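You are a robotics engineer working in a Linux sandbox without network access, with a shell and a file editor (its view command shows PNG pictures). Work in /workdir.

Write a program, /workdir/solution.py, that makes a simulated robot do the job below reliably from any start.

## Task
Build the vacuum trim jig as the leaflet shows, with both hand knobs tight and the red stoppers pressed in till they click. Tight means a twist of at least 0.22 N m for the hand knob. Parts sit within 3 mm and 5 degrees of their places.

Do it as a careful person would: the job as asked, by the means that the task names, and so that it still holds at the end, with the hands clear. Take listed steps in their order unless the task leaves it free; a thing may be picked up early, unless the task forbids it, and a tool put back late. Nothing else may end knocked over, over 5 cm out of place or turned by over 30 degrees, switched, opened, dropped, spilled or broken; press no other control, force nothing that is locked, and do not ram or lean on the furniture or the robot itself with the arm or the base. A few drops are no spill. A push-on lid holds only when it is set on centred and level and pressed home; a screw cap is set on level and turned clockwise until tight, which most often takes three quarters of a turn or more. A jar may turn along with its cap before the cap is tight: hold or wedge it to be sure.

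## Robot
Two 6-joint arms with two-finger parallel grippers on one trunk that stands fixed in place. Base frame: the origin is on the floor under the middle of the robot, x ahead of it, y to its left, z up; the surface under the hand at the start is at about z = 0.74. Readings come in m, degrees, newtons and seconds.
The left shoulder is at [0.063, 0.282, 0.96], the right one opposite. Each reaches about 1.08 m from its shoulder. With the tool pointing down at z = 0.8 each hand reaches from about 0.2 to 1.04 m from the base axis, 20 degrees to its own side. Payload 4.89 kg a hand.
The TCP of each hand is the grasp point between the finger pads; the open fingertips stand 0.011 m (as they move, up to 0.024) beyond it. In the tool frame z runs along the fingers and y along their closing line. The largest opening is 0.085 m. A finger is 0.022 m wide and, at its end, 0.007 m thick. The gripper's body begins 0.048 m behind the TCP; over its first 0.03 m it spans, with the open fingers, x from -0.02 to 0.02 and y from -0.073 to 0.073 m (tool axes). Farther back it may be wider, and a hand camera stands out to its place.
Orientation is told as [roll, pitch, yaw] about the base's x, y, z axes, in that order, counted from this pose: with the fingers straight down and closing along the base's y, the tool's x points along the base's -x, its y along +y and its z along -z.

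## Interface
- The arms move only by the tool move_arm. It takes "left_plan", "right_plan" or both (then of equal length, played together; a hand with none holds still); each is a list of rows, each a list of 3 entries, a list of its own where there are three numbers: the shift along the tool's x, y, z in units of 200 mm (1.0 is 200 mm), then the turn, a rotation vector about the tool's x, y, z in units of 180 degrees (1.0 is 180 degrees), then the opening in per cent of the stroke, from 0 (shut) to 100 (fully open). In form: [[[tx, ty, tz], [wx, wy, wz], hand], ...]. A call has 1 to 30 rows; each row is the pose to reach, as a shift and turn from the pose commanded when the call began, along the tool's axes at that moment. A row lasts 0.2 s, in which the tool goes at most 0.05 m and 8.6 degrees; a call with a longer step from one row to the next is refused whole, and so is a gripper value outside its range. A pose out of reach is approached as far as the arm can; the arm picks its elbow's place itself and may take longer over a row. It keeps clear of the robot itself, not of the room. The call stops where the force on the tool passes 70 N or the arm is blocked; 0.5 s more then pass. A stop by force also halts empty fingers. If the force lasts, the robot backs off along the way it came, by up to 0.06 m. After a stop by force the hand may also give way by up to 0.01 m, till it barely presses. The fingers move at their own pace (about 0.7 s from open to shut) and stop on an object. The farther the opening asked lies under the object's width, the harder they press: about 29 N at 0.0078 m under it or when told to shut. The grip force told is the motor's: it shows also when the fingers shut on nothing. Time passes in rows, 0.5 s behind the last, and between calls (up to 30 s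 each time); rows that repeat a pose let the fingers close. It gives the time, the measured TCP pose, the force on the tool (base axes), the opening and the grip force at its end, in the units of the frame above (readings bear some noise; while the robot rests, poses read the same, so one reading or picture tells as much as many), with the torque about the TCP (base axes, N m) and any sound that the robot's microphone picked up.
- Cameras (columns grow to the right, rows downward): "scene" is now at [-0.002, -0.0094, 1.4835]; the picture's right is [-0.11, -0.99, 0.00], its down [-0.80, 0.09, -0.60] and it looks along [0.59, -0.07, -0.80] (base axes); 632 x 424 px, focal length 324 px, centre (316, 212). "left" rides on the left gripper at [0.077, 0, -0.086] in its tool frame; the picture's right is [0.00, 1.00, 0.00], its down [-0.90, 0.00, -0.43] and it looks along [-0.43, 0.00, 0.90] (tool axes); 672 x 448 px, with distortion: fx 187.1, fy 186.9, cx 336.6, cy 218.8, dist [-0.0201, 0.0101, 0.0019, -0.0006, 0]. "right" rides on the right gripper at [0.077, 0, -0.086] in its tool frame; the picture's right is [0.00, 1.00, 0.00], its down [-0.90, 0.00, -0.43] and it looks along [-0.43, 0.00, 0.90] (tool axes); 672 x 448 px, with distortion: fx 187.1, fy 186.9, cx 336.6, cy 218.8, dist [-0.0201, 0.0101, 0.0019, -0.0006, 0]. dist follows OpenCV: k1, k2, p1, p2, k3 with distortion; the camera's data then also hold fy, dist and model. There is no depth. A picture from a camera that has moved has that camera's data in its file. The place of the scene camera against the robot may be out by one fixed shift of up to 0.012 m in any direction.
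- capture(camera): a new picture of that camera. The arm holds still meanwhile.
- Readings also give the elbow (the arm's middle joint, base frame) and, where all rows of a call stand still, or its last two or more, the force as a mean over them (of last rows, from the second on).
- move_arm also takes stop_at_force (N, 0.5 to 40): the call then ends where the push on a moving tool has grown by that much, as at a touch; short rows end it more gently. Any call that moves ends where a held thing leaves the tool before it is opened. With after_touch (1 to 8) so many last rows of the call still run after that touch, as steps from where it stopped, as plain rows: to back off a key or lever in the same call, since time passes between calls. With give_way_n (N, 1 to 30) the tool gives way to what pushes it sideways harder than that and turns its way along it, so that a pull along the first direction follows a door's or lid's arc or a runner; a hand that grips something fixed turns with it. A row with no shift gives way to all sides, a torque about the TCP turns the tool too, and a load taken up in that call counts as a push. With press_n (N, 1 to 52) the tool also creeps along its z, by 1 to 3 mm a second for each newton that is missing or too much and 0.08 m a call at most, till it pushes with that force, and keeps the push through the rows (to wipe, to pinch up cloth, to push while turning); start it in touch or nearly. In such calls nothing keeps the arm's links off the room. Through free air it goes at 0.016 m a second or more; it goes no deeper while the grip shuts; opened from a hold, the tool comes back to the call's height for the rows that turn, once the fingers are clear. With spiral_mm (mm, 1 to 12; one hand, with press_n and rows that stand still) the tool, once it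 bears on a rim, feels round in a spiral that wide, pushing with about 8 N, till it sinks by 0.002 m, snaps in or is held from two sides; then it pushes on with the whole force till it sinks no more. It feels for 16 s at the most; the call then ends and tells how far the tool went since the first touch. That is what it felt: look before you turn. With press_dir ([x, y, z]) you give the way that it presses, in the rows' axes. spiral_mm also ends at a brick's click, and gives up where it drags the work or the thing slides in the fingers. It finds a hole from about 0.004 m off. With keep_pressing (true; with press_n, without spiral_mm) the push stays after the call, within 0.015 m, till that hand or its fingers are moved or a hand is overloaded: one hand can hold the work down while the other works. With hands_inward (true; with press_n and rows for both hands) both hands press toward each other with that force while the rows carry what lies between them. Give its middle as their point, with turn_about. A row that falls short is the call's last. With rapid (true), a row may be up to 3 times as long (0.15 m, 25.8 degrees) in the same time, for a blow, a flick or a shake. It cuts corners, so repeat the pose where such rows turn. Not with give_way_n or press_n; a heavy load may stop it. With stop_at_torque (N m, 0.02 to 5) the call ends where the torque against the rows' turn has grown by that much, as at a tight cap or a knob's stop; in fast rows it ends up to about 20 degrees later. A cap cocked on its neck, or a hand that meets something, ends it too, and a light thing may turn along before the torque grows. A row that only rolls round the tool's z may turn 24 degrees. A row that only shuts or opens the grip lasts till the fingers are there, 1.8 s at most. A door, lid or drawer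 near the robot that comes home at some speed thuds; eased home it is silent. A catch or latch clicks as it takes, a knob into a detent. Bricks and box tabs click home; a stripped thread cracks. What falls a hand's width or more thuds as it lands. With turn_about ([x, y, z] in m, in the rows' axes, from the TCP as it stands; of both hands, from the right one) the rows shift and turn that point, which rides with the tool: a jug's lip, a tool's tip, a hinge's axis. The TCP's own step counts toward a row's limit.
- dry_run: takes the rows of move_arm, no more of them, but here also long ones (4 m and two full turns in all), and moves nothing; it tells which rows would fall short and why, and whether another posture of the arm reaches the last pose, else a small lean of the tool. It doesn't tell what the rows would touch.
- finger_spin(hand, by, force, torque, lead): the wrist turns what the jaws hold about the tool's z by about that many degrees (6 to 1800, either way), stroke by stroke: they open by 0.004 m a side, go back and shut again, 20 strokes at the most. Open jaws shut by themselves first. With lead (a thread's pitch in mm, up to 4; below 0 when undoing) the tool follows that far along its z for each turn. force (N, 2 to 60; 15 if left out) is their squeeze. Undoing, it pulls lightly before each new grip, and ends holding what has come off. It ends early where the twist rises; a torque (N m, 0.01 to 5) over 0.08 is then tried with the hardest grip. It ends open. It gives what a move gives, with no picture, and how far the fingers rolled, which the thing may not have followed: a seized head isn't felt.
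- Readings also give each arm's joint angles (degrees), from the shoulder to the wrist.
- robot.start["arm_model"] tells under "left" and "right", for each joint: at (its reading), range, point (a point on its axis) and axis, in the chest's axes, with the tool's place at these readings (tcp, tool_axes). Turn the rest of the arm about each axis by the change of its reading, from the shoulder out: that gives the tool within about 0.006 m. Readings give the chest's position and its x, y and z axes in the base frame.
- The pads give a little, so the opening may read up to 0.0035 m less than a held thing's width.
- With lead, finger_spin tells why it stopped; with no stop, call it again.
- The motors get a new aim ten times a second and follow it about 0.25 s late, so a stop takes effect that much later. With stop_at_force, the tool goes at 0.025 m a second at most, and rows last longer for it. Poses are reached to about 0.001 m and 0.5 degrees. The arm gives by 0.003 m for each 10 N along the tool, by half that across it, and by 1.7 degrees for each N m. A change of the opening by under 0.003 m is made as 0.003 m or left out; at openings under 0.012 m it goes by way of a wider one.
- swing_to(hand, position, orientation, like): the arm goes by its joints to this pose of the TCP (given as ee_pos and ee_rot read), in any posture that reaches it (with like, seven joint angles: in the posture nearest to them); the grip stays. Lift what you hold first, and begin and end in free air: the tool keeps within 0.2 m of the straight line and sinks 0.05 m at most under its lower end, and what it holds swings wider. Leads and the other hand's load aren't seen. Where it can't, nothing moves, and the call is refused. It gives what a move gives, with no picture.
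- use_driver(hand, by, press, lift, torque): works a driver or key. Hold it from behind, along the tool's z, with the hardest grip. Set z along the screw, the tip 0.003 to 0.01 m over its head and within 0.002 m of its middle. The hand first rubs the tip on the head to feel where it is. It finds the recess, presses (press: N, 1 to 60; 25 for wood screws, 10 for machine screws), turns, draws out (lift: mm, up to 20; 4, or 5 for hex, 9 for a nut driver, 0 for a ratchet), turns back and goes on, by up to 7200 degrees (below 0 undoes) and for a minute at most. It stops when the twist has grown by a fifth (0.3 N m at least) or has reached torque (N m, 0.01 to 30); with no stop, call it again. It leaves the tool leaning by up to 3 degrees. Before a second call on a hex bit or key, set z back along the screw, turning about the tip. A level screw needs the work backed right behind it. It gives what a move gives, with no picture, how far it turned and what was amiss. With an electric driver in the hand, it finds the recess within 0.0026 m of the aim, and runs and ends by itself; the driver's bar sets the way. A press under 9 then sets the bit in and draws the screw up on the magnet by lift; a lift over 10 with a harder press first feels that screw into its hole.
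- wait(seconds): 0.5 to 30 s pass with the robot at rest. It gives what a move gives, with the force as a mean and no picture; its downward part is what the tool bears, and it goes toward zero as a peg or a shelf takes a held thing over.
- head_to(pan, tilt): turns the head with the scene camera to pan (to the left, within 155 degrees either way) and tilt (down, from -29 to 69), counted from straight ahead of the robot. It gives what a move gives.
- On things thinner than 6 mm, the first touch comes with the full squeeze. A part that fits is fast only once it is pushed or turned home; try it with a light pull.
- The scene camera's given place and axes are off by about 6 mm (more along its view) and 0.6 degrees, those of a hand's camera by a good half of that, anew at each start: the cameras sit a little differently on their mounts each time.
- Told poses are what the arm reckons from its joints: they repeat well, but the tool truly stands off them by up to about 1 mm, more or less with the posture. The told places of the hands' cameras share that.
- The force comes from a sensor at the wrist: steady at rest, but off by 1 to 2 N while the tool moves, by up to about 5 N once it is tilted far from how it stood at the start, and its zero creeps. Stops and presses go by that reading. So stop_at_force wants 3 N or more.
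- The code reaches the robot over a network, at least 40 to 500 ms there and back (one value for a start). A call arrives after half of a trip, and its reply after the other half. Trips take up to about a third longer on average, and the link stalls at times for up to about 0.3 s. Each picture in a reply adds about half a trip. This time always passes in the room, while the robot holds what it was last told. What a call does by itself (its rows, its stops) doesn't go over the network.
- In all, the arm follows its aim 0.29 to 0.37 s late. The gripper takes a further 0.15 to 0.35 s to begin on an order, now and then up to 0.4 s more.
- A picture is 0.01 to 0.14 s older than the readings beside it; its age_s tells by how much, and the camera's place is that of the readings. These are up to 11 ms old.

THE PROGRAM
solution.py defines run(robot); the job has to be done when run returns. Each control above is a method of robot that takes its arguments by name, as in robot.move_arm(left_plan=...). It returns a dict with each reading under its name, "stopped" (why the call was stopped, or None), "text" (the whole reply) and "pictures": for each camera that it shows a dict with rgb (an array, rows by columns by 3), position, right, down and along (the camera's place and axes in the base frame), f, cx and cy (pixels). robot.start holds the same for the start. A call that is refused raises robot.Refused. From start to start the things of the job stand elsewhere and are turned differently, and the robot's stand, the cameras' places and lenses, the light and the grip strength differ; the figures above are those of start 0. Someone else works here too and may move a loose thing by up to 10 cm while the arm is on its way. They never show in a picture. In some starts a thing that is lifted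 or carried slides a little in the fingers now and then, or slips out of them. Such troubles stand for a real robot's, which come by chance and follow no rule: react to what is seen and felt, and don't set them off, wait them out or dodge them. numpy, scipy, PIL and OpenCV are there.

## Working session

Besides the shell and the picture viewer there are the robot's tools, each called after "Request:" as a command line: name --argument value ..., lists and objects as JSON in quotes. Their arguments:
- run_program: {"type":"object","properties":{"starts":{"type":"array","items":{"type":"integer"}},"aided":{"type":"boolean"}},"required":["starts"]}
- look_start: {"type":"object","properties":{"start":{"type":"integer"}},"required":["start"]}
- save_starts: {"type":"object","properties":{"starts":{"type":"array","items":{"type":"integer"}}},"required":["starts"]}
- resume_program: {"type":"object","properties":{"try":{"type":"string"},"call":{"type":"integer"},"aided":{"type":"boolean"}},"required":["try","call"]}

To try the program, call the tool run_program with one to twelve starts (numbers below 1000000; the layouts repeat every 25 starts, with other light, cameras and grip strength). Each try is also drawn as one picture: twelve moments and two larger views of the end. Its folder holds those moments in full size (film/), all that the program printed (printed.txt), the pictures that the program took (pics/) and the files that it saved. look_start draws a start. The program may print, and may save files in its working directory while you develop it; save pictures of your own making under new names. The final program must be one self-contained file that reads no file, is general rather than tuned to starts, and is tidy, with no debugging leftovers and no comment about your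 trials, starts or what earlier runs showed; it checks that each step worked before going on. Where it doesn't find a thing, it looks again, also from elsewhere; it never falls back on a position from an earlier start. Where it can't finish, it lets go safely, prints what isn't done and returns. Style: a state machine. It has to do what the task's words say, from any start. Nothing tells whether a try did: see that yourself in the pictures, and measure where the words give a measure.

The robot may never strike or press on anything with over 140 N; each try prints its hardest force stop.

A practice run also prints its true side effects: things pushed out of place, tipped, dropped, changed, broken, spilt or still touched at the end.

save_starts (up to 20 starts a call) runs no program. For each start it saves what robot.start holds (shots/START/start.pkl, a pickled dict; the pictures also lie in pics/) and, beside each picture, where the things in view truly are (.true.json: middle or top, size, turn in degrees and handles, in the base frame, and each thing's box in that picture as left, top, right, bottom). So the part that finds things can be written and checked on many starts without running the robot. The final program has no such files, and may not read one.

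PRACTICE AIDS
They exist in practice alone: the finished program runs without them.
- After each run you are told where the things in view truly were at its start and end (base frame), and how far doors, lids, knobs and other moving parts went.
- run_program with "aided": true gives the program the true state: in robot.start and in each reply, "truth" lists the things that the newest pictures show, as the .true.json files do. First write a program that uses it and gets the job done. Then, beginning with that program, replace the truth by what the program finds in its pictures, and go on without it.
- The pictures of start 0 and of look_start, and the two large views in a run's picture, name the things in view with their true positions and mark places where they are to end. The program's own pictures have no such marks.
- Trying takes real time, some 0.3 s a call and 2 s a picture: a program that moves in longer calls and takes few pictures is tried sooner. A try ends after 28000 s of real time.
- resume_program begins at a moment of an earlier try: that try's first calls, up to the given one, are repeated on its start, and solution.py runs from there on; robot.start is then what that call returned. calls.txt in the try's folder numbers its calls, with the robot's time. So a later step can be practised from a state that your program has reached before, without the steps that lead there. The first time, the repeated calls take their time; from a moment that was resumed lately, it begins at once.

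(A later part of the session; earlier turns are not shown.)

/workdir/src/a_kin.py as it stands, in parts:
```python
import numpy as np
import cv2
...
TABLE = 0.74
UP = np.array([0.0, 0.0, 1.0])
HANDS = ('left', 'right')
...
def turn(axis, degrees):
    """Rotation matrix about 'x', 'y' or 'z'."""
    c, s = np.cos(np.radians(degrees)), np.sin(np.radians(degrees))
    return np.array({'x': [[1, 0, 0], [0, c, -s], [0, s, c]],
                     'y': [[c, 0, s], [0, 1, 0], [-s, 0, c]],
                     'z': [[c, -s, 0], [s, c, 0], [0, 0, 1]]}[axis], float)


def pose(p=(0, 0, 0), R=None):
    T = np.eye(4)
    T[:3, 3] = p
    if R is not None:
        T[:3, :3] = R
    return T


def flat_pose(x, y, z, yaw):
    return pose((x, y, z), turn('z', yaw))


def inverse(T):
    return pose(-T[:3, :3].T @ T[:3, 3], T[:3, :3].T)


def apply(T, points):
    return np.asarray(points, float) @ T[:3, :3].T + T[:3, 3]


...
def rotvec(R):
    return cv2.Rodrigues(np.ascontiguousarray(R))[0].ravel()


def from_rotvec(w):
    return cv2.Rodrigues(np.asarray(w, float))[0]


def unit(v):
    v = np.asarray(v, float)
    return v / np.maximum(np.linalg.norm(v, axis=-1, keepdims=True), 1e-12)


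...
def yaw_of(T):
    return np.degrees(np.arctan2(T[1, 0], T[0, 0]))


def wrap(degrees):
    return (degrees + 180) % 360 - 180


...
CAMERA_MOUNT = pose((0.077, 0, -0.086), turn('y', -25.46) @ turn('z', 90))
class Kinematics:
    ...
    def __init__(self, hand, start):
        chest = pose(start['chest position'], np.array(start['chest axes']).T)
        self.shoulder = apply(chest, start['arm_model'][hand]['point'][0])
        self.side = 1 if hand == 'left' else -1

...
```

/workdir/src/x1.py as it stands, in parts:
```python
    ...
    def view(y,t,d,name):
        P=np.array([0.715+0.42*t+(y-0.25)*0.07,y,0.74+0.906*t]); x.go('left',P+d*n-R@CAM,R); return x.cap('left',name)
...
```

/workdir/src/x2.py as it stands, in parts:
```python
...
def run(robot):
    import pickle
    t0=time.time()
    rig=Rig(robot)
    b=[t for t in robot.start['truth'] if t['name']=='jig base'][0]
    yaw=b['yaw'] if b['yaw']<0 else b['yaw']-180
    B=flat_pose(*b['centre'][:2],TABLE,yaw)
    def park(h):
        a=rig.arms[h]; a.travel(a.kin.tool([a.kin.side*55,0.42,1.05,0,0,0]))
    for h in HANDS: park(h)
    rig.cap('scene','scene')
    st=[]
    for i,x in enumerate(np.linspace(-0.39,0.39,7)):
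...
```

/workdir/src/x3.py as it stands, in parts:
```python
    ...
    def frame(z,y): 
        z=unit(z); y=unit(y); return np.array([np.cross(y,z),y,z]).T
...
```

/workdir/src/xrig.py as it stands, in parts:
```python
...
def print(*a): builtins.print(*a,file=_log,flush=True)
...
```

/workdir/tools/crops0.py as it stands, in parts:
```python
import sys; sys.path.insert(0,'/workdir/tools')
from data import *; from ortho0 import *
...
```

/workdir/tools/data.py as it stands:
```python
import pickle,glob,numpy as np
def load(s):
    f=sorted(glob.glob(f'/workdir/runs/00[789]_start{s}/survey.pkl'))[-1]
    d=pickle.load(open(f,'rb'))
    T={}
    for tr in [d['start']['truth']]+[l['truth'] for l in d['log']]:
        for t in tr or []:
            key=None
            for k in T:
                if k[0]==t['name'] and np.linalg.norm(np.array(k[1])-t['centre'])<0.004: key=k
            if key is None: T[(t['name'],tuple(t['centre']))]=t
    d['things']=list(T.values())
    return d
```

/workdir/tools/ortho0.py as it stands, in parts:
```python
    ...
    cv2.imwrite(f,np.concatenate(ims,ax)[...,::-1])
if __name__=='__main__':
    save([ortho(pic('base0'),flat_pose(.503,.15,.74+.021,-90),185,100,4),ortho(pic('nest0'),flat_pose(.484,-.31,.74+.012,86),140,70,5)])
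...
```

View /workdir/view/a.png

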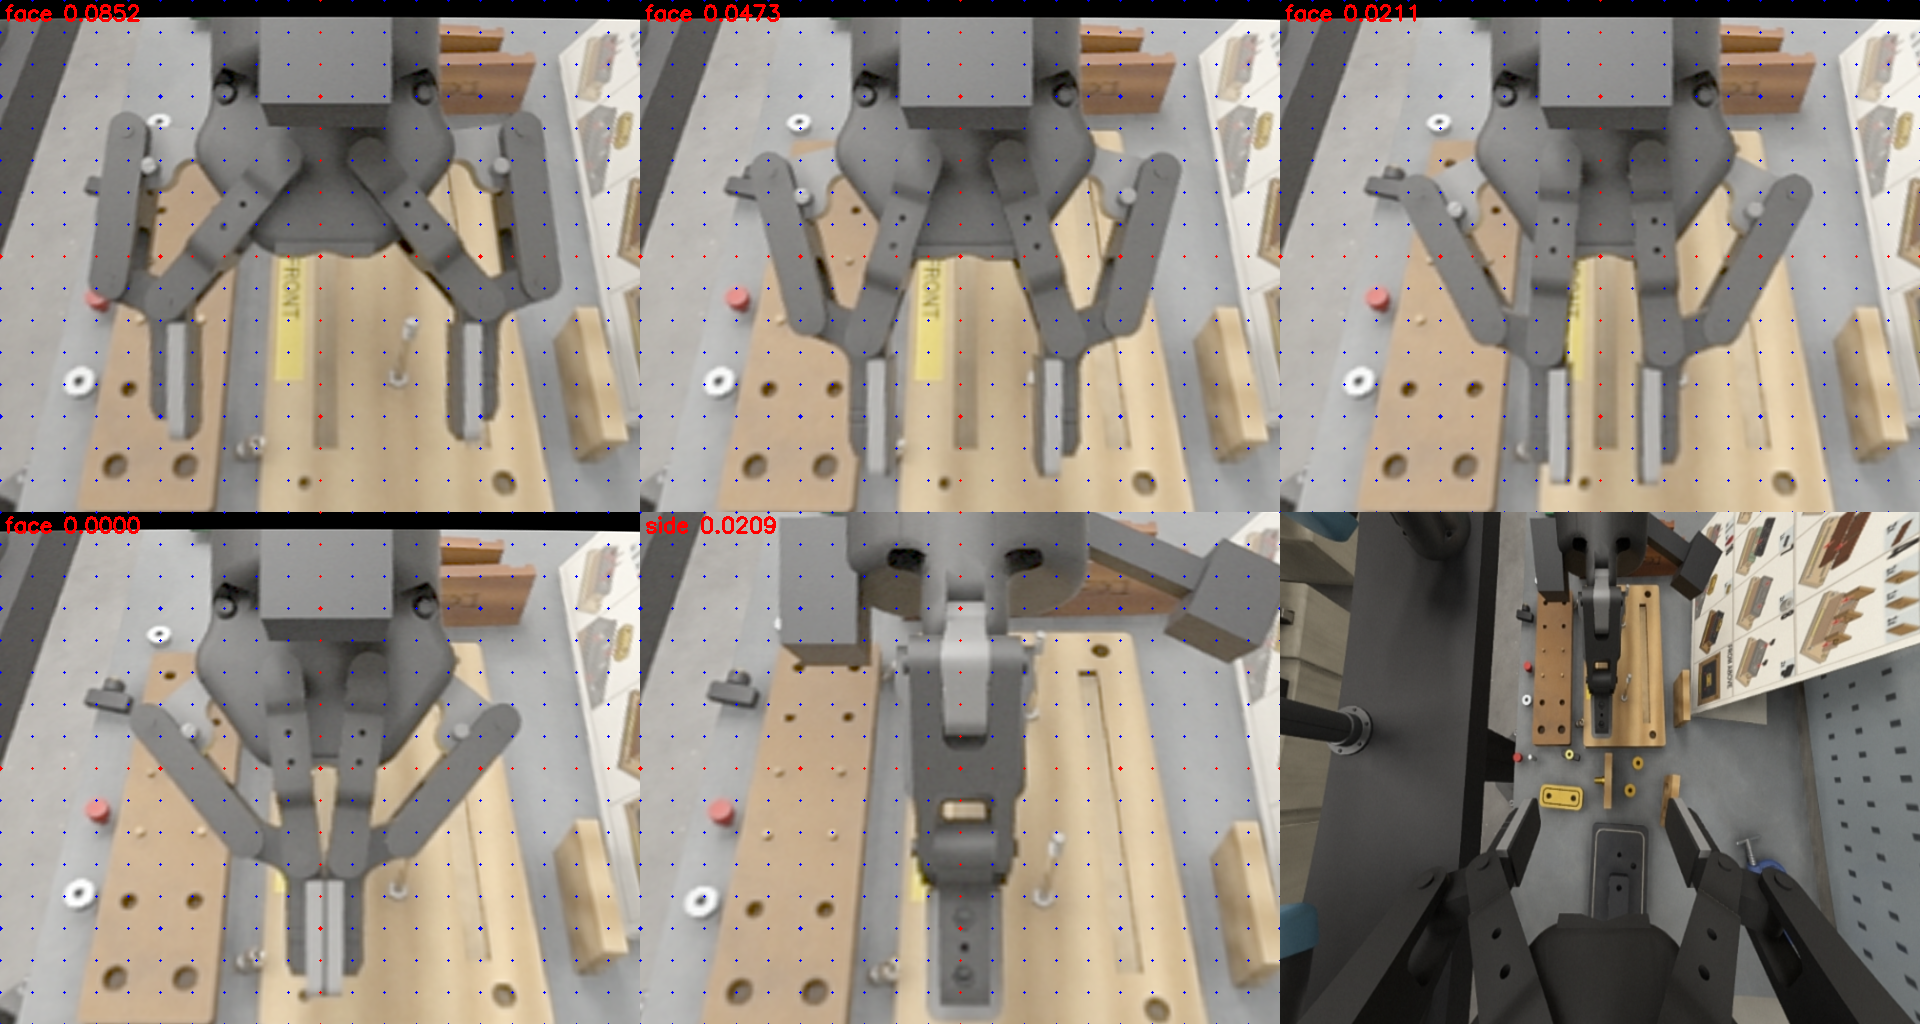

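```bash
cd /workdir; cat > src/b_shape.py <<'E'


# ---------------------------------------------------------------- shapes

MM = 0.001
SIDES = np.array([[np.cos(a), np.sin(a), 0] for a in np.arange(8) * np.pi / 8] + [[0, 0, 1]])
ALONG_X = pose(R=turn('y', 90))
ALONG_Y = pose(R=turn('x', -90))


def rounded(length, width, corner=0.0):
    """Outline of a rectangle with round corners; with equal sizes and half of them as corner, a circle."""
    points = []
    for k, (sx, sy) in enumerate(((1, 1), (-1, 1), (-1, -1), (1, -1))):
        for a in np.radians(90 * k + np.linspace(0, 90, 13 if corner else 1)):
            points.append((sx * (length / 2 - corner) + corner * np.cos(a),
                           sy * (width / 2 - corner) + corner * np.sin(a)))
    return np.array(points + points[:1])


def circle(diameter):
    return rounded(diameter, diameter, diameter / 2)


def resample(line, spacing):
    """Evenly spaced points along a line, the directions there, and the length that each stands for."""
    run = np.r_[0, np.cumsum(np.linalg.norm(np.diff(line, axis=0), axis=1))]
    count = max(int(round(run[-1] / spacing)), 1)
    marks = (np.arange(count) + 0.5) * run[-1] / count
    before, points, after = (np.stack([np.interp(marks + shift, run, c) for c in line.T], 1)
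                             for shift in (-0.2, 0, 0.2))
    return points, unit(after - before), np.full(count, run[-1] / count)


def crossing(solid, origins, rays):
    """Where rays enter and leave a convex solid, in units of their length."""
    normals, low, high = solid
    start, rate = origins @ normals.T, rays @ normals.T
    rate = np.where(np.abs(rate) < 1e-9, 1e-9, rate)
    a, b = (low - start) / rate, (high - start) / rate
    return np.minimum(a, b).max(-1), np.maximum(a, b).min(-1)


class Shape:
    """Convex solids, with the edges and the coloured faces that a camera sees of them. Built in mm."""

    def __init__(self, spacing):
        self.spacing = spacing
        self.solids = []
        self.edges = np.zeros((0, 7))      # point, direction, length
        self.barrels = np.zeros((0, 8))    # point on the axis, axis, radius, length
        self.balls = []                    # middle, radius
        self.faces = np.zeros((0, 7))      # point, normal, area
        self.colours = np.zeros(0, object)
        self.corners = np.zeros((0, 3))

    def line(self, points, frame=np.eye(4), spacing=None):
        at, along, length = resample(np.array(points, float), spacing or self.spacing)
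        self.edges = np.r_[self.edges, np.c_[apply(frame, at * MM), along @ frame[:3, :3].T, length * MM]]

    def loop(self, outline, z, at=(0, 0), frame=np.eye(4)):
        spacing = min(self.spacing, np.ptp(outline, axis=0).max() / 4)
        self.line(np.c_[outline + at, np.full(len(outline), z)], frame, spacing)

    def paint(self, outline, z, colour, at=(0, 0), frame=np.eye(4)):
        """Draws an outline on a face and gives what it encloses another colour, or none."""
        self.loop(outline, z, at, frame)
        local = apply(inverse(frame), self.faces[:, :3]) / MM
        contour = (outline + at).astype(np.float32)
        inside = [abs(p[2] - z) < 0.1 and cv2.pointPolygonTest(contour, tuple(p[:2]), False) > 0 for p in local]
        self.colours[inside] = colour

    def solid(self, outline, low, high, at=(0, 0), frame=np.eye(4)):
        corners = np.concatenate([np.c_[outline + at, np.full(len(outline), z)] for z in (low, high)])
        corners = apply(frame, corners * MM)
        normals = SIDES @ frame[:3, :3].T
        extent = corners @ normals.T
        self.solids.append((normals, extent.min(0) + 0.3 * MM, extent.max(0) - 0.3 * MM))
        self.corners = np.r_[self.corners, corners]

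    def skin(self, outline, low, high, colour, at=(0, 0), frame=np.eye(4)):
        step = self.spacing * 1.5
        across = [resample(np.array([[a], [b]]), step) for a, b in zip(outline.min(0), outline.max(0))]
        contour = outline.astype(np.float32)
        area = across[0][2][0] * across[1][2][0]
        rows = [(x, y, z, 0, 0, side, area) for x in across[0][0][:, 0] for y in across[1][0][:, 0]
                if cv2.pointPolygonTest(contour, (x, y), False) > 0 for z, side in ((low, -1), (high, 1))]
        levels, _, heights = resample(np.array([[low], [high]], float), step)
        rows += [(*p, z, d[1], -d[0], 0, length * heights[0])
                 for p, d, length in zip(*resample(outline, step)) for z in levels[:, 0]]
        rows = np.array(rows)
        rows[:, :2] += at
        faces = np.c_[apply(frame, rows[:, :3] * MM), rows[:, 3:6] @ frame[:3, :3].T, rows[:, 6] * MM * MM]
        self.faces = np.r_[self.faces, faces]
        self.colours = np.r_[self.colours, np.full(len(faces), colour, object)]

    def block(self, length, width, low, high, colour, corner=0.0, at=(0, 0), frame=np.eye(4)):
        outline = rounded(length, width, corner)
        self.solid(outline, low, high, at, frame)
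        self.skin(outline, low, high, colour, at, frame)
        self.loop(outline, low, at, frame)
        self.loop(outline, high, at, frame)
        for x, y in {(sx * (length / 2 - corner) + at[0], sy * (width / 2 - corner) + at[1])
                     for sx in (-1, 1) for sy in (-1, 1)}:
            upright = np.array([(x, y, low), (x, y, high)], float)
            if corner:
                points, along, lengths = resample(upright, self.spacing)
                self.barrels = np.r_[self.barrels, np.c_[apply(frame, points * MM), along @ frame[:3, :3].T,
                                                         np.full(len(points), corner * MM), lengths * MM]]
            else:
                self.line(upright, frame)

    def rod(self, diameter, low, high, colour, at=(0, 0), frame=np.eye(4)):
        self.block(diameter, diameter, low, high, colour, diameter / 2, at, frame)

    def ball(self, diameter, z, colour):
        self.solid(circle(0.85 * diameter), z - 0.35 * diameter, z + 0.35 * diameter)
        self.skin(circle(0.85 * diameter), z - 0.4 * diameter, z + 0.4 * diameter, colour)
        self.balls.append((np.array([0, 0, z * MM]), diameter / 2 * MM))
        self.corners = np.r_[self.corners, [[0, 0, (z + diameter / 2) * MM]]]

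    def hides(self, points, eye):
        """Whether the solids lie between the points and the eye."""
        hidden = np.zeros(np.broadcast_shapes(points.shape, eye.shape)[:-1], bool)
        for solid in self.solids:
            enter, leave = crossing(solid, points, eye - points)
            hidden |= (enter < leave) & (leave > 0) & (enter < 1)
        return hidden

    def outline(self, eyes):
        """For each eye: the points of all edges, their directions and their lengths, zero where hidden."""
        eyes = eyes[:, None]
        groups = [(self.edges[:, :3], self.edges[:, 3:6], self.edges[:, 6])]
        middle, axis, radius = self.barrels[:, :3], self.barrels[:, 3:6], self.barrels[:, 6:7]
        sideways = np.cross(axis, eyes - middle)
        sine = np.minimum(radius / np.maximum(np.linalg.norm(sideways, axis=-1, keepdims=True), 1e-9), 1)
        sideways = unit(sideways)
        for sign in (-1, 1):
            outward = sine * np.cross(sideways, axis) + sign * np.sqrt(1 - sine ** 2) * sideways
            groups.append((middle + radius * outward, axis, self.barrels[:, 7] * (sine[..., 0] < 1)))
        for middle, radius in self.balls:
            sight = unit(eyes - middle)
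            first = unit(np.cross(sight, (0.31, 0.17, 0.93)))
            angles = np.arange(20)[:, None] * np.pi / 10
            outward = np.cos(angles) * first + np.sin(angles) * np.cross(sight, first)
            groups.append((middle + radius * outward, np.cross(sight, outward), np.full(20, radius * np.pi / 10)))
        points, along, length = (
            np.concatenate([np.broadcast_to(group[k], (len(eyes), group[2].shape[-1], *tail)) for group in groups], 1)
            for k, tail in enumerate(((3,), (3,), ())))
        return points, along, length * ~self.hides(points, eyes)
E
cat > src/c_parts.py <<'E'


# ---------------------------------------------------------------- the parts

BASE_TOP, STUD_X, STUD_TOP = 25.0, 80.0, 113.0


def base_shape():
    shape = Shape(4.0)
    shape.block(350, 190, 2, BASE_TOP, 'wood', corner=6)
    shape.paint(rounded(160, 20), BASE_TOP, 'yellow', (0, -79))
    for side in (-1, 1):
        shape.paint(rounded(261, 16.8), BASE_TOP, None, (0, 52 * side))
        shape.paint(circle(16.8), BASE_TOP, None, (153 * side, 66))
        shape.paint(circle(8.8), BASE_TOP, None, (153 * side, -66))
        shape.rod(8, BASE_TOP, STUD_TOP, None, (STUD_X * side, 0))
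    return shape
E
cat > src/d_view.py <<'E'


# ---------------------------------------------------------------- the hand's own shape

def fingertip(width):
    """How far the fingertips stand beyond the TCP at an opening."""
    return np.sqrt(0.0605 ** 2 - (width / 2 - 0.0051) ** 2) - 0.0362


def finger_prisms(width):
    """Pad, backing and linkage of the finger on the +y side: outlines in y and z, and half widths in x (mm)."""
    inner, tip = width / 2 / MM, fingertip(width) / MM
    knee = np.interp(inner, (0, 24, 43), (56, 64, 61)), np.interp(inner, (0, 24, 43), (-61, -73, -86))
    return [([(inner, tip), (inner + 7, tip), (inner + 7, tip - 38), (inner, tip - 38)], 11),
            ([(inner + 7, tip - 5), (inner + 13, tip - 6), (inner + 13, tip - 38), (inner + 7, tip - 38)], 8),
            ([(inner + 2, tip - 37), (inner + 15, tip - 37), (inner + 29, tip - 44), (inner + 29, tip - 54),
              (inner + 2, tip - 54)], 16),
            ([(inner + 29, tip - 46), (knee[0] + 8, knee[1] + 2), (knee[0] + 4, knee[1] - 7),
              (knee[0] - 9, knee[1] - 3), (inner + 17, tip - 50)], 19),
            ([(inner + 2, tip - 48), (inner + 15, tip - 52), (22, -82), (6, -80)], 19.5)]


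PALM = [(19, -47), (38, -75), (38, -97), (-38, -97), (-38, -75), (-19, -47)], 20


# ---------------------------------------------------------------- pictures

class View:
    """One picture with its camera. A hand's camera is placed by the tool's pose and the arm's mount."""

    def __init__(self, picture, arm=None, tool=None, width=None):
        self.rgb, self.arm, self.tool = picture['rgb'], arm, tool
        self.told = pose(picture['position'], np.array([picture[k] for k in ('right', 'down', 'along')]).T)
        self.focal = np.array([picture['f'], picture.get('fy', picture['f'])])
        self.centre = np.array([picture['cx'], picture['cy']])
        self.distortion = picture.get('dist', np.zeros(5))
        self.open = np.zeros(self.rgb.shape[:2], np.uint8)
        self.open[3:-3, 3:-3] = 1
        if arm is not None:
            self.mask_fingers(width)

    @property
    def camera(self):
        return self.told if self.arm is None else self.tool @ self.arm.mount

    @property
    def eye(self):
        return self.camera[:3, 3]

    def pixels(self, local):
        """Pixels of points that are given in the camera's frame."""
        depth = np.maximum(local[..., 2], 0.2 * np.hypot(local[..., 0], local[..., 1]) + 1e-6)
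        x, y = local[..., 0] / depth, local[..., 1] / depth
        k1, k2, p1, p2, _ = self.distortion
        r = x * x + y * y
        gain = 1 + r * (k1 + k2 * r)
        bent = np.stack([x * gain + 2 * p1 * x * y + p2 * (r + 2 * x * x),
                         y * gain + 2 * p2 * x * y + p1 * (r + 2 * y * y)], -1)
        return bent * self.focal + self.centre

    def project(self, points):
        return self.pixels(apply(inverse(self.camera), points))

    def mask_fingers(self, width):
        prisms = [(np.array(outline) * (side, 1), half) for outline, half in finger_prisms(width) for side in (-1, 1)]
        mask = np.zeros_like(self.open)
        for outline, half in prisms + [(np.array(PALM[0]), PALM[1])]:
            corners = np.concatenate([np.c_[np.full(len(outline), x), outline] for x in (-half, half)]) * MM
            local = apply(inverse(self.arm.mount), corners)
            pixels = local[:, :2] / np.maximum(local[:, 2:], 0.004) * self.focal + self.centre
            cv2.fillConvexPoly(mask, cv2.convexHull(np.rint(pixels).astype(np.int32)), 1)
        self.open[cv2.dilate(mask, np.ones((7, 7), np.uint8)) > 0] = 0

    def shows(self, pixels):
        column, row = (np.clip(np.rint(pixels[..., k]), 0, self.open.shape[1 - k] - 1).astype(int) for k in (0, 1))
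        return self.open[row, column] > 0

    def sample(self, pixels, image=None, mode=cv2.INTER_LINEAR):
        pixels = pixels.astype(np.float32)
        return cv2.remap(self.smooth if image is None else image, pixels[..., 0], pixels[..., 1], mode,
                         borderMode=cv2.BORDER_REPLICATE)

    @cached_property
    def smooth(self):
        return cv2.GaussianBlur(self.rgb.astype(np.float32), (0, 0), 0.6)


def hidden_by(things, points, eye):
    """Whether any of the things, given as shape and pose, lies between the points and the eye."""
    hidden = np.zeros(len(points), bool)
    for shape, T in things:
        back = inverse(T)
        hidden |= shape.hides(apply(back, points), apply(back, eye))
    return hidden


def edge_offsets(view, shape, T, reach, others=()):
    """Looks across each visible edge of a shape for the edge in the picture.

    Gives the edge points, how each one's offset grows as it moves (pixels per m), the offsets, their
    weights, and the points' numbers in the shape.
    """
    points, along, length = (a[0] for a in shape.outline(apply(inverse(T), view.eye)[None]))
    points, along = apply(T, points), along @ T[:3, :3].T
    pixels = view.project(points)
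    number = np.flatnonzero((length > 0) & view.shows(pixels))
    number = number[~hidden_by(others, points[number], view.eye)]
    if not len(number):
        return None
    points, pixels = points[number], pixels[number]
    rates = (view.project(points[:, None] + np.eye(3) * 1e-4) - pixels[:, None]) / 1e-4
    tangent = np.einsum('ni,nij->nj', along[number], rates)
    span = np.linalg.norm(tangent, axis=1) * length[number]
    tangent = unit(tangent)
    normal = tangent[:, ::-1] * (1, -1)
    steps = np.arange(-np.ceil(reach * 2) - 3, np.ceil(reach * 2) + 4) / 2
    line = pixels[:, None] + steps[:, None] * normal[:, None]
    profile = sum(view.sample(line + side * 0.35 * np.minimum(span, 3)[:, None, None] * tangent[:, None],
                              mode=cv2.INTER_CUBIC) for side in (-1, 0, 1)) / 3
    slope = np.linalg.norm(profile[:, 2:] - profile[:, :-2], axis=2)
    left, middle, right = slope[:, :-2], slope[:, 1:-1], slope[:, 2:]
    merit = np.sqrt(middle) * np.exp(-(steps[2:-2] / reach) ** 2) * (middle >= left) * (middle >= right)
    pick = np.arange(len(number)), merit.argmax(1)
    bend = np.maximum(2 * middle[pick] - left[pick] - right[pick], 1e-6)
    offset = steps[2:-2][pick[1]] + np.clip((right[pick] - left[pick]) / bend / 4, -0.25, 0.25)
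    weight = (merit[pick] > 0) * middle[pick] ** 2 / (middle[pick] ** 2 + 12 ** 2) * np.minimum(span / 3, 1)
    weight *= view.shows(pixels + 2 * normal) & view.shows(pixels - 2 * normal)
    return points, np.einsum('nij,nj->ni', rates, normal), offset, weight, number


def trust(offset, reach):
    return 1 / (1 + (offset / (0.3 * reach)) ** 2) ** 2


def twisted(T, twist, about):
    R = from_rotvec(twist[3:])
    return pose(R @ (T[:3, 3] - about) + about + twist[:3], R @ T[:3, :3])
E
sed -i 's/^import numpy as np/from functools import cached_property\n\nimport numpy as np/' src/a_kin.py
cat > tools/lib.py <<'E'
import sys,glob,pickle,time
sys.path.insert(0,'/workdir/tools')
for _f in sorted(glob.glob('/workdir/src/[a-w]_*.py')): exec(compile(open(_f).read(),_f,'exec'))
from data import load
np.set_printoptions(precision=2,suppress=True,linewidth=170)
class FakeArm:
    def __init__(s,hand): s.mount=CAMERA_MOUNT.copy(); s.hand=hand
def draw(view,things,scale=2,crop=None,colour=(0,255,0),mask=False,occl=True):
    im=view.rgb.copy()
    if mask: im[view.open==0]=im[view.open==0]//2+np.array([0,0,100],np.uint8)
    x0,y0,x1,y1=crop or (0,0,im.shape[1],im.shape[0])
    im=cv2.warpAffine(im,np.array([[scale,0,(0.5-x0)*scale-0.5],[0,scale,(0.5-y0)*scale-0.5]],float),(int((x1-x0)*scale),int((y1-y0)*scale)),flags=cv2.INTER_CUBIC)
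    for i,(shape,T) in enumerate(things):
        p,a,l=(q[0] for q in shape.outline(apply(inverse(T),view.eye)[None]))
        P=apply(T,p[l>0])
        if occl: P=P[~hidden_by(things[:i]+things[i+1:],P,view.eye)]
        uv=view.project(P); uv=uv[view.shows(uv)]
        for u in (uv+0.5-(x0,y0))*scale-0.5: cv2.circle(im,(int(round(u[0])),int(round(u[1]))),0 if scale<3 else 1,colour,-1)
    return im
def sheet(ims,cols,f='/workdir/view/a.png'):
    h=max(i.shape[0] for i in ims); w=max(i.shape[1] for i in ims)
    W=np.zeros((h*((len(ims)+cols-1)//cols),w*cols,3),np.uint8)
    for k,i in enumerate(ims): W[k//cols*h:k//cols*h+i.shape[0],k%cols*w:k%cols*w+i.shape[1]]=i
    cv2.imwrite(f,W[...,::-1])
def label(im,t,row=0):
    cv2.putText(im,str(t),(2,12+12*row),0,0.42,(0,0,0),3); cv2.putText(im,str(t),(2,12+12*row),0,0.42,(255,255,0),1); return im
def truth_base(d):
    b=[t for t in d['things'] if t['name']=='jig base'][0]; return flat_pose(*b['centre'][:2],TABLE,b['yaw'])
E
cat > tools/cal0.py <<'E'
from lib import *
BASE=base_shape()
def calib(views,T,arm,free_z=False):
    for reach in (9,7,5,3.5,2.5,2,1.5,1.2,1.2):
        rows=[];
        for v in views:
            e=edge_offsets(v,BASE,T,reach)
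            if e is None: continue
            X,g,off,w,num=e; C=v.camera; gc=g@C[:3,:3]; Xc=apply(inverse(C),X)
            rows.append(np.c_[g,np.cross(X-T[:3,3],g),-gc,-np.cross(Xc,gc),off,w])
        A=np.concatenate(rows); J,off,w=A[:,:12],A[:,12],A[:,13]
        prior=np.diag(1/np.array([.05,.05,.05 if free_z else 1e-6,1e-6,1e-6,1,.01,.01,.01,.03,.03,.03])**2)
        x=np.zeros(12)
        for k in range(4):
            W=w*trust(off-J@x,reach); x=np.linalg.solve(J.T@(J*W[:,None])+prior,J.T@(W*off))
        T=twisted(T,x[:6],T[:3,3]); arm.mount=arm.mount@pose(x[6:9],from_rotvec(x[9:]))
    r=off-J@x
    return T,np.sqrt(np.average(np.minimum(r**2,1),weights=w))
def single(v,T):
    for reach in (2.5,1.5,1.2,1.2):
        X,g,off,w,num=edge_offsets(v,BASE,T,reach); J=np.c_[g,np.cross(X-T[:3,3],g)]; x=np.zeros(6)
        for k in range(4):
            W=w*trust(off-J@x,reach); x=np.linalg.solve(J.T@(J*W[:,None])+np.eye(6),J.T@(W*off))
        T=twisted(T,x,T[:3,3])
    return T
if __name__=='__main__':
  for s in map(int,sys.argv[1:]):
    d=load(s); B=truth_base(d)
    for h in HANDS:
      for mode in ('aim','told'):
        arm=FakeArm(h)
        vs=[View(l['pic'],arm,l['aim'],0.0853) for l in d['log'] if l['cam']==h and l['tag']!='leaflet']
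        vs=[v for v in vs if np.linalg.norm((v.eye-B[:3,3])[:2])<0.25]
        if not vs: continue
        if mode=='told':
            for v in vs: v.tool=v.told@inverse(CAMERA_MOUNT)
        t=time.time(); T,rms=calib(vs,B,arm); D=inverse(CAMERA_MOUNT)@arm.mount
        print(s,h,mode,len(vs),'base',(T[:3,3]-B[:3,3])*1e3,'%.2f'%wrap(yaw_of(T)-yaw_of(B)),'mount',D[:3,3]*1e3,np.degrees(rotvec(D[:3,:3])),'rms %.3f t %.1f'%(rms,time.time()-t))
        if mode=='aim' and h=='left': sheet([draw(v,[(BASE,T)],1.4,mask=True) for v in vs[-4:]],2)
E
python tools/cal0.py 0 4 10
```

```text
0 left aim 10 base [ 1.45  0.39 -0.  ] 0.06 mount [ 2.33 -2.59  1.41] [-0.25 -0.19 -0.42] rms 0.518 t 0.3
0 left told 10 base [ 0.7  -0.06 -0.  ] 0.08 mount [ 2.41 -3.83  1.39] [-0.48 -0.21 -0.33] rms 0.361 t 0.2
0 right aim 6 base [0.68 0.07 0.  ] 0.13 mount [1.73 4.12 2.16] [-0.19  0.25  0.03] rms 0.410 t 0.2
0 right told 6 base [ 0.3  -0.29  0.  ] -0.10 mount [2.2  3.43 2.39] [-0.26 -0.    0.16] rms 0.346 t 0.2
4 left aim 12 base [-0.48  0.44 -0.  ] -0.05 mount [-0.3  -2.86 -4.07] [0.21 0.09 0.08] rms 0.499 t 0.3
4 left told 12 base [-0.34  0.87 -0.  ] 0.03 mount [-0.81 -3.7  -3.82] [0.16 0.08 0.11] rms 0.362 t 0.3
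10 left aim 11 base [0.55 0.42 0.  ] 0.21 mount [ 5.42 -1.8   2.12] [-0.41  0.39 -0.14] rms 0.483 t 0.3
10 left told 11 base [-0.21  0.17  0.  ] 0.02 mount [ 5.66 -1.43  2.27] [-0.23  0.28 -0.05] rms 0.368 t 0.3
10 right aim 3 base [-0.09 -0.7   0.  ] 0.32 mount [-0.31  1.22  1.36] [ 0.12 -0.36 -0.17] rms 0.343 t 0.1
10 right told 3 base [ 0.03  0.1  -0.  ] 2.10 mount [-0.79  0.75  1.56] [ 0.03  0.55 -1.94] rms 0.300 t 0.1
```

View /workdir/view/a.png

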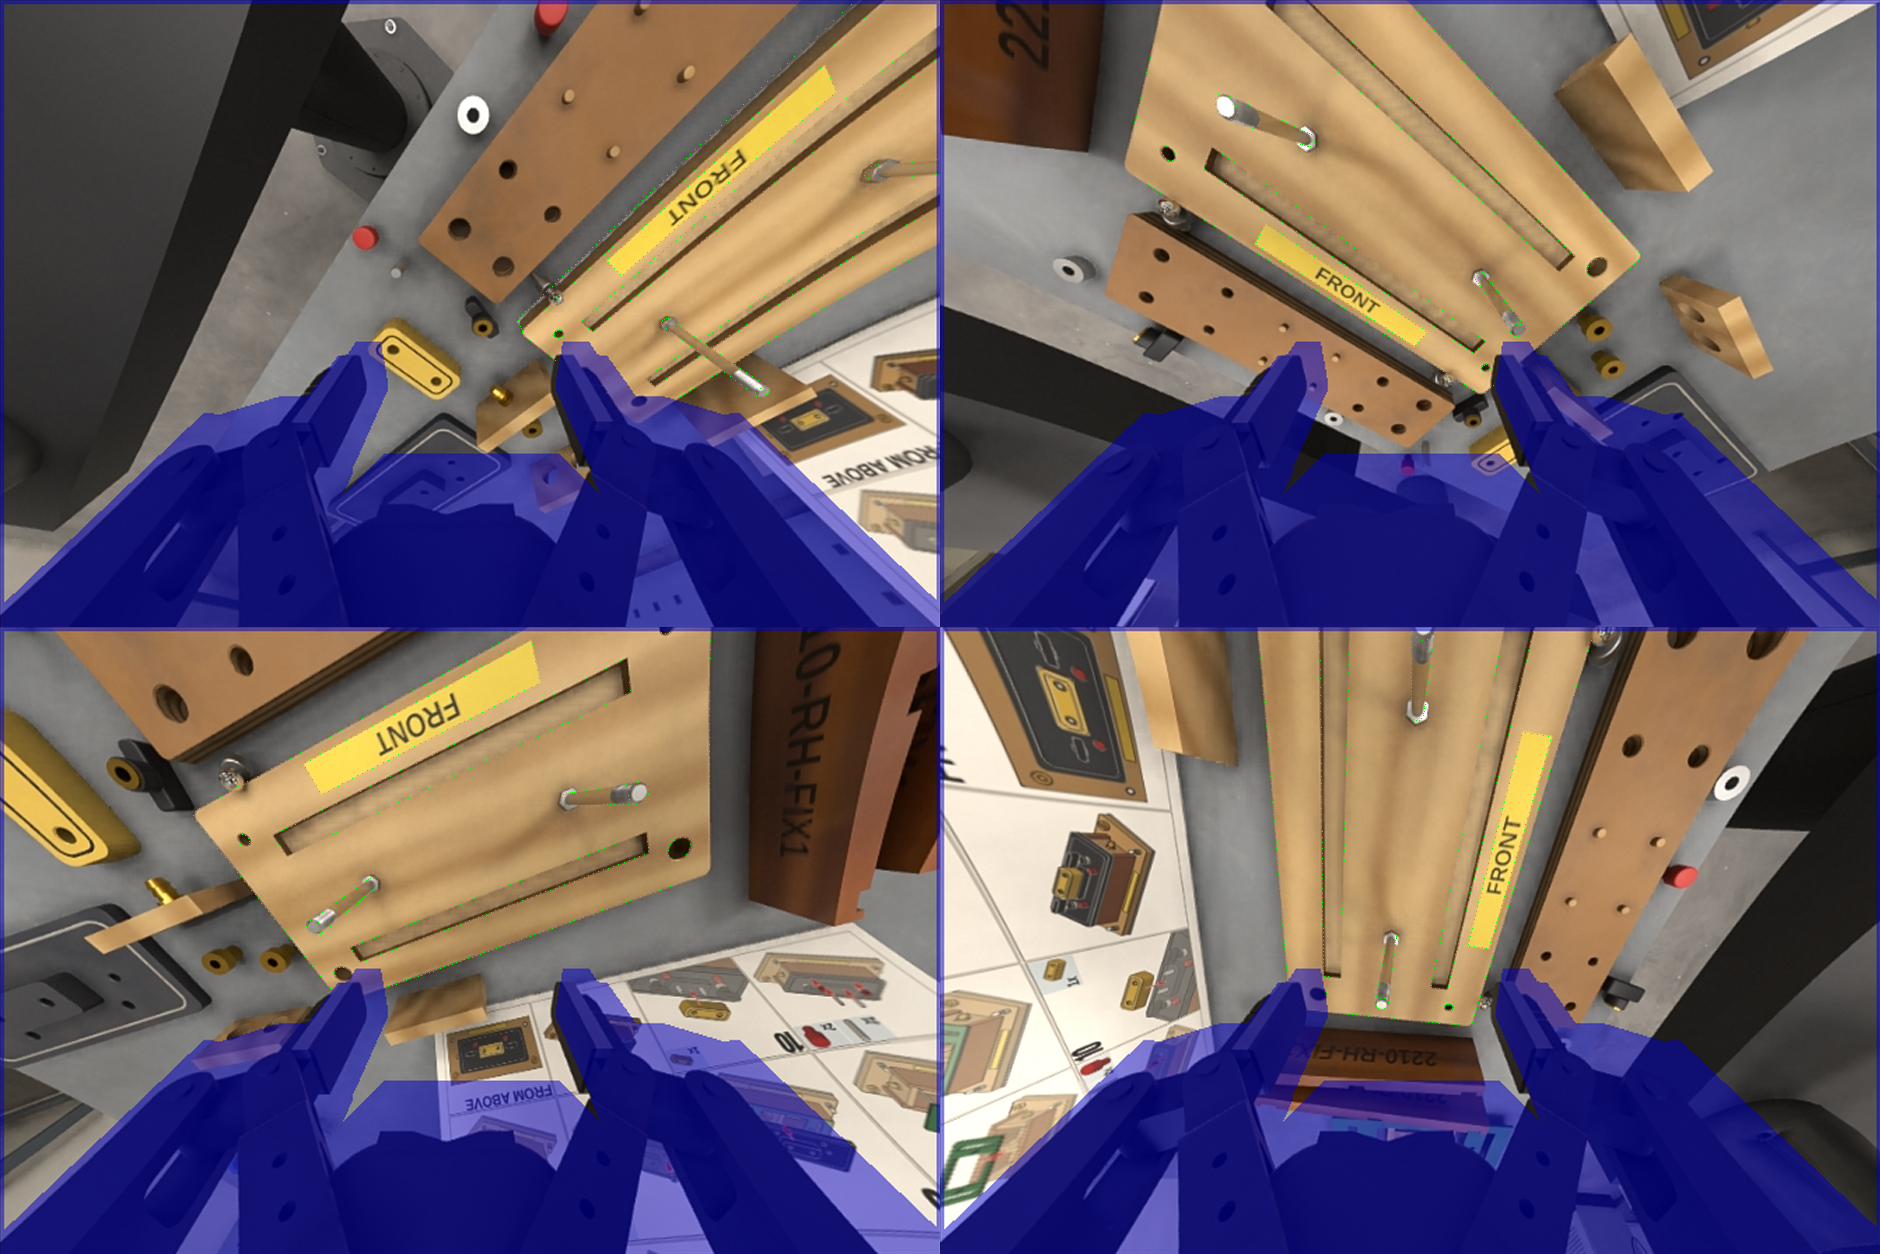

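```bash
cd /workdir; cat > tools/dims.py <<'E'
from lib import *
import inspect
def free_fit(v,shape,T,reaches=(2.5,1.5,1.2,1.2),others=()):
    for reach in reaches:
        X,g,off,w,num=edge_offsets(v,shape,T,reach,others); J=np.c_[g,np.cross(X-T[:3,3],g)]; x=np.zeros(6)
        for k in range(4):
            W=w*trust(off-J@x,reach); x=np.linalg.solve(J.T@(J*W[:,None])+np.eye(6),J.T@(W*off))
        T=twisted(T,x,T[:3,3])
    return T
def fit_dims(make,params,groups,free,iters=4,reach=1.3,dof=range(6)):
    """groups: list of [views, T, others]; one pose per group. params: dict."""
    params=dict(params); dof=list(dof)
    for it in range(iters):
        shape=make(**params); alt=[make(**{**params,k:params[k]+0.002}) for k in free]
        n=len(free); H=np.zeros((n,n)); b=np.zeros(n); sol=[]; ss=0; sw=0
        for G in groups:
            vs,T=G[:2]; Js=[];offs=[];ws=[]
            for v in vs:
                e=edge_offsets(v,shape,T,reach,G[2] if len(G)>2 else ())
                if e is None: continue
                X,g,off,w,num=e; eye=apply(inverse(T),v.eye)[None]; p0=shape.outline(eye)[0][0]
                cols=[]
                for a in alt:
                    p1=a.outline(eye)[0][0]
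                    cols.append(((p1-p0)[num]@T[:3,:3].T*g).sum(1)/0.002 if len(p1)==len(p0) else np.zeros(len(num)))
                Js.append(np.c_[np.c_[g,np.cross(X-T[:3,3],g)][:,dof],np.array(cols).T]); offs.append(off); ws.append(w*trust(off,reach*1.5))
                ss+=(w*np.minimum(off**2,1)).sum(); sw+=w.sum()
            if not Js: sol.append(None); continue
            J=np.concatenate(Js); off=np.concatenate(offs); w=np.concatenate(ws); m=len(dof)
            N=J.T@(J*w[:,None]); r=J.T@(w*off); Ai=np.linalg.inv(N[:m,:m]+np.eye(m)*np.array([1e4]*3+[1]*3)[dof])
            H+=N[m:,m:]-N[m:,:m]@Ai@N[:m,m:]; b+=r[m:]-N[m:,:m]@Ai@r[:m]; sol.append((Ai,N[:m,m:],r[:m]))
        x=np.linalg.solve(H+np.eye(n)*0.05,b)
        for G,s in zip(groups,sol):
            if s is None: continue
            t=np.zeros(6); t[dof]=s[0]@(s[2]-s[1]@x); G[1]=twisted(G[1],t,G[1][:3,3])
        for k,dx in zip(free,x): params[k]+=dx
        print('rms %.3f'%np.sqrt(ss/sw),{k:round(float(params[k]),2) for k in free})
    return params
E
cat > tools/dim_base.py <<'E'
from dims import *
import cal0
def make(L,W,top,low,corner,lw,lh,ly,gl,gw,gy,bd,bx,by,td,tx,ty,sd,sx,st):
    shape = Shape(4.0); shape.skin=lambda *a,**k:None
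    shape.block(L, W, low, top, 'wood', corner=corner)
    shape.loop(rounded(lw, lh), top+0.2, (0, ly))
    for side in (-1, 1):
        shape.loop(rounded(gl, gw), top, (0, gy * side))
        shape.loop(circle(bd), top, (bx * side, by))
        shape.loop(circle(td), top, (tx * side, ty))
        shape.rod(sd, top+5, st, None, (sx * side, 0))
    return shape
P=dict(L=350,W=190,top=25,low=2,corner=6,lw=160,lh=20,ly=-79,gl=261,gw=16.8,gy=52,bd=16.8,bx=153,by=66,td=8.8,tx=153,ty=-66,sd=8,sx=80,st=113)
groups=[]
for s in (1,3,4,5,10,11,14):
    d=load(s); B=truth_base(d); arm=FakeArm('left')
    vs=[View(l['pic'],arm,l['aim'],0.0853) for l in d['log'] if l['cam']=='left']
    vs=[v for v in vs if np.linalg.norm((v.eye-B[:3,3])[:2])<0.25]
    for v in vs: v.tool=v.told@inverse(CAMERA_MOUNT)
    T,rms=cal0.calib(vs,B,arm)
    for v in vs:
        v.open[3:-3,3:-3]=1; v.mask_fingers(0.0853)
        F=free_fit(v,cal0.BASE,T); groups.append([[v],F])
        D=inverse(v.camera)@T@inverse(F)@v.camera
        if s in (4,10): print(s,'base shift',(F[:3,3]-T[:3,3])*1e3,np.degrees(rotvec(F[:3,:3]@T[:3,:3].T)))
fit_dims(make,P,groups,[k for k in P if k not in ('L','top')],5)
E
python tools/dim_base.py
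```

```text
4 base shift [-0.56  0.14 -0.1 ] [-0.02  0.45 -0.06]
4 base shift [-1.15 -0.1   1.14] [ 0.33  2.54 -0.05]
4 base shift [-0.07 -0.32 -0.01] [-0.02  0.17 -0.01]
4 base shift [ 0.42 -0.36 -0.17] [ 0.04 -0.   -0.07]
4 base shift [ 0.52 -0.18 -0.13] [ 0.1  -0.07  0.02]
4 base shift [-0.08 -0.1  -0.22] [ 0.02 -0.01  0.02]
4 base shift [-0.76 -0.44  1.7 ] [ 0.28  2.01 -0.04]
4 base shift [-0.77 -0.08  1.82] [ 0.24  1.75 -0.01]
4 base shift [ 0.12 -0.1  -0.29] [ 0.04  0.03 -0.  ]
4 base shift [-0.02 -0.3  -0.27] [-0.01  0.23 -0.05]
4 base shift [-0.03  0.1  -0.04] [ 0.02 -0.02  0.01]
4 base shift [-0.07 -0.05  0.  ] [0.08 0.14 0.01]
4 base shift [-0.06  0.25 -0.29] [0.07 0.05 0.01]
10 base shift [-1.39 -0.3   2.73] [-0.33  3.37  0.04]
10 base shift [-0.36  0.03 -0.22] [-0.06  0.08  0.  ]
10 base shift [0.15 0.06 0.06] [-0.06 -0.01 -0.03]
10 base shift [ 0.06  0.22 -0.15] [-0.04  0.03 -0.01]
10 base shift [ 0.15 -0.06 -0.1 ] [-0.05 -0.01  0.05]
10 base shift [ 0.28 -0.03 -1.04] [-0.05 -0.94  0.05]
10 base shift [-0.04  0.22  0.24] [0.1  0.01 0.01]
10 base shift [-0.24  0.07  0.23] [ 0.03  0.09 -0.04]
10 base shift [-0.06  0.11  0.11] [-0.09  0.1   0.03]
10 base shift [-0.07 -0.19 -0.25] [-0.03  0.07  0.01]
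10 base shift [0.05 0.08 0.19] [ 0.01  0.11 -0.03]
10 base shift [-0.05 -0.05 -0.29] [-0.13  0.2  -0.  ]
rms 0.299 {'W': 190.0, 'low': 2.47, 'corner': 6.0, 'lw': 160.32, 'lh': 20.13, 'ly': -79.09, 'gl': 261.22, 'gw': 16.98, 'gy': 52.06, 'bd': 16.61, 'bx': 153.01, 'by': 65.98, 'td': 8.57, 'tx': 152.94, 'ty': -66.08, 'sd': 7.78, 'sx': 80.07, 'st': 112.73}
rms 0.269 {'W': 190.0, 'low': 2.83, 'corner': 6.0, 'lw': 160.39, 'lh': 20.15, 'ly': -79.11, 'gl': 261.27, 'gw': 17.03, 'gy': 52.07, 'bd': 16.53, 'bx': 153.01, 'by': 65.96, 'td': 8.48, 'tx': 152.9, 'ty': -66.09, 'sd': 7.66, 'sx': 80.1, 'st': 112.57}
rms 0.263 {'W': 190.0, 'low': 2.99, 'corner': 6.0, 'lw': 160.42, 'lh': 20.16, 'ly': -79.12, 'gl': 261.29, 'gw': 17.05, 'gy': 52.07, 'bd': 16.5, 'bx': 153.0, 'by': 65.95, 'td': 8.44, 'tx': 152.87, 'ty': -66.1, 'sd': 7.6, 'sx': 80.13, 'st': 112.45}
rms 0.261 {'W': 189.81, 'low': 3.03, 'corner': 6.19, 'lw': 160.37, 'lh': 20.14, 'ly': -79.07, 'gl': 261.21, 'gw': 17.05, 'gy': 52.03, 'bd': 16.48, 'bx': 152.96, 'by': 65.9, 'td': 8.42, 'tx': 152.82, 'ty': -66.06, 'sd': 7.57, 'sx': 80.11, 'st': 112.33}
rms 0.258 {'W': 189.81, 'low': 3.06, 'corner': 6.19, 'lw': 160.38, 'lh': 20.14, 'ly': -79.08, 'gl': 261.21, 'gw': 17.05, 'gy': 52.03, 'bd': 16.47, 'bx': 152.96, 'by': 65.9, 'td': 8.41, 'tx': 152.82, 'ty': -66.06, 'sd': 7.55, 'sx': 80.12, 'st': 112.26}
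```

```bash
cd /workdir; sed -i "s/shape.block(350, 190, 2, BASE_TOP/shape.block(350, 190, 3, BASE_TOP/; s/rounded(261, 16.8)/rounded(261, 17)/; s/circle(16.8)/circle(16.5)/; s/circle(8.8)/circle(8.5)/; s/shape.rod(8, BASE_TOP, STUD_TOP/shape.rod(7.7, BASE_TOP + 5, STUD_TOP - 0.5/" src/c_parts.py
sed -i "s/^PALM = .*/PALM = [(19, -47), (38, -75), (38, -97), (-38, -97), (-38, -75), (-19, -47)], 12/" src/d_view.py
cat > tools/calall.py <<'E'
from lib import *
import cal0
out={}
for s in range(25):
    d=load(s); B=truth_base(d)
    for h in HANDS:
        arm=FakeArm(h)
        vs=[View(l['pic'],arm,l['aim'],0.0853) for l in d['log'] if l['cam']==h]
        vs=[v for v in vs if np.linalg.norm((v.eye-B[:3,3])[:2])<0.3]
        if not vs: continue
        for v in vs: v.tool=v.told@inverse(CAMERA_MOUNT)
        T,rms=cal0.calib(vs,B,arm,fix_yaw=True); D=inverse(CAMERA_MOUNT)@arm.mount
        print(s,h,len(vs),'base',(T[:3,3]-B[:3,3])*1e3,'%.2f'%wrap(yaw_of(T)-yaw_of(B)),'mount',D[:3,3]*1e3,np.degrees(rotvec(D[:3,:3])),'rms %.3f'%rms)
        out[s,h]=arm.mount; out[s,'base'+h]=T
pickle.dump(out,open('/workdir/view/mounts.pkl','wb'))
E
sed -i 's/def calib(views,T,arm,free_z=False)/def calib(views,T,arm,free_z=False,fix_yaw=False)/; s/1e-6,1e-6,1,.01/1e-6,1e-6,1e-4 if fix_yaw else 1,.01/' tools/cal0.py; python tools/calall.py | awk 'NR<=26'
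cat >> tools/lib.py <<'E'
def calibrated(s,tags=('survey','calib','leaflet')):
    d=load(s); M=pickle.load(open('/workdir/view/mounts.pkl','rb')); arms={h:FakeArm(h) for h in HANDS}; vs=[]
    for h in HANDS:
        if (s,h) in M: arms[h].mount=M[s,h]
    for l in d['log']:
        if l['tag'] in tags:
            p=l['pic']; told=pose(p['position'],np.array([p[k] for k in ('right','down','along')]).T)
            vs.append(View(p,arms[l['cam']],told@inverse(CAMERA_MOUNT),0.0853))
    d['views']=vs; d['arms']=arms; d['base']=M[s,'baseleft']; return d
def crop_at(v,P,mm=32,px=160):
    uv=v.project(np.array(P)); 
    if not v.shows(uv): return None
    r=np.linalg.norm(v.eye-P); z=unit(np.array(P)-v.eye); x=unit(np.cross(z,UP+1e-6)); y=np.cross(z,x)
    g=(np.arange(px)-px/2+0.5)/px*2*mm*1e-3
    X=np.array(P)+g[None,:,None]*x+g[:,None,None]*y
    return v.sample(v.project(X),v.rgb,cv2.INTER_CUBIC)
E
```

```text
0 left 13 base [ 0.75 -0.07  0.  ] 0.06 mount [ 2.37 -3.61  1.44] [-0.42 -0.21 -0.33] rms 0.359
0 right 7 base [ 0.28 -0.31  0.  ] -0.02 mount [2.2  3.42 2.39] [-0.28  0.01  0.09] rms 0.338
1 left 17 base [-0.04  0.41 -0.  ] -0.01 mount [-3.34 -0.12 -4.6 ] [ 0.06 -0.02 -0.32] rms 0.363
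2 left 15 base [-0.13 -0.35  0.  ] -0.02 mount [ 0.34  0.22 -3.59] [-0.11 -0.08  0.08] rms 0.336
2 right 5 base [ 0.22  0.7  -0.  ] 0.00 mount [ 1.51  0.62 -3.76] [ 0.36 -0.17  0.  ] rms 0.340
3 left 10 base [0.12 0.23 0.  ] -0.03 mount [-0.42 -0.74  4.2 ] [0.   0.53 0.26] rms 0.317
3 right 11 base [-0.78  0.3  -0.  ] -0.07 mount [-2.3   0.77  0.02] [ 0.12  0.01 -0.08] rms 0.440
4 left 17 base [-0.29  0.94 -0.  ] 0.03 mount [-0.69 -3.9  -3.8 ] [0.1  0.06 0.09] rms 0.335
5 left 15 base [-0.49 -0.48 -0.  ] -0.03 mount [1.7  1.04 0.58] [0.39 0.02 0.25] rms 0.356
5 right 5 base [-0.74 -0.33 -0.  ] 0.01 mount [-5.6  -0.4   1.85] [ 0.07  0.   -0.07] rms 0.367
6 left 13 base [-0.14  0.5  -0.  ] -0.01 mount [-2.41 -1.   -1.3 ] [-0.3   0.29  0.19] rms 0.386
6 right 7 base [-0.04  0.88  0.  ] -0.00 mount [-2.25 -1.92 -0.24] [-0.13 -0.09 -0.36] rms 0.354
7 left 15 base [0.17 0.08 0.  ] 0.00 mount [ 1.51  1.06 -1.05] [-0.22 -0.07  0.  ] rms 0.412
7 right 5 base [-0.19  0.68 -0.  ] 0.02 mount [-1.33  2.71  1.14] [ 0.31  0.16 -0.04] rms 0.378
8 left 13 base [ 0.35 -0.02 -0.  ] -0.03 mount [-2.72  2.64 -2.96] [-0.05 -0.32  0.02] rms 0.398
8 right 7 base [1.18 0.52 0.  ] -0.00 mount [ 2.56  2.95 11.19] [-0.07  0.1  -0.1 ] rms 0.389
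9 left 15 base [ 0.46 -0.34 -0.  ] 0.01 mount [ 2.28 -2.56  6.48] [ 0.04  0.46 -0.  ] rms 0.404
9 right 5 base [ 0.37  0.01 -0.  ] 0.01 mount [-0.59  0.75  0.24] [-0.19 -0.54 -0.22] rms 0.351
10 left 15 base [-0.14  0.1   0.  ] -0.01 mount [ 5.67 -1.52  2.19] [-0.27  0.27 -0.03] rms 0.343
10 right 5 base [ 0.07  0.08 -0.  ] 0.02 mount [-0.19  0.64  1.5 ] [ 0.01 -0.29 -0.07] rms 0.321
11 left 15 base [-0.88 -0.54 -0.  ] -0.02 mount [-1.68 -0.2  -3.42] [0.14 0.16 0.2 ] rms 0.344
11 right 5 base [-0.88 -0.31 -0.  ] 0.01 mount [ 0.48 -1.29 -0.57] [-0.09 -0.49 -0.09] rms 0.374
12 left 13 base [ 0.28 -0.19 -0.  ] 0.00 mount [-2.69 -1.95  2.32] [-0.22 -0.1   0.06] rms 0.343
12 right 7 base [0.35 0.15 0.  ] 0.00 mount [-2.88 -2.26  3.19] [-0.29 -0.05 -0.02] rms 0.343
13 left 15 base [ 0.04  0.38 -0.  ] -0.01 mount [2.19 1.   1.49] [ 0.3   0.06 -0.4 ] rms 0.371
13 right 5 base [0.2  0.26 0.  ] -0.01 mount [ 2.03 -0.4   4.  ] [-0.07  0.15 -0.12] rms 0.337
```

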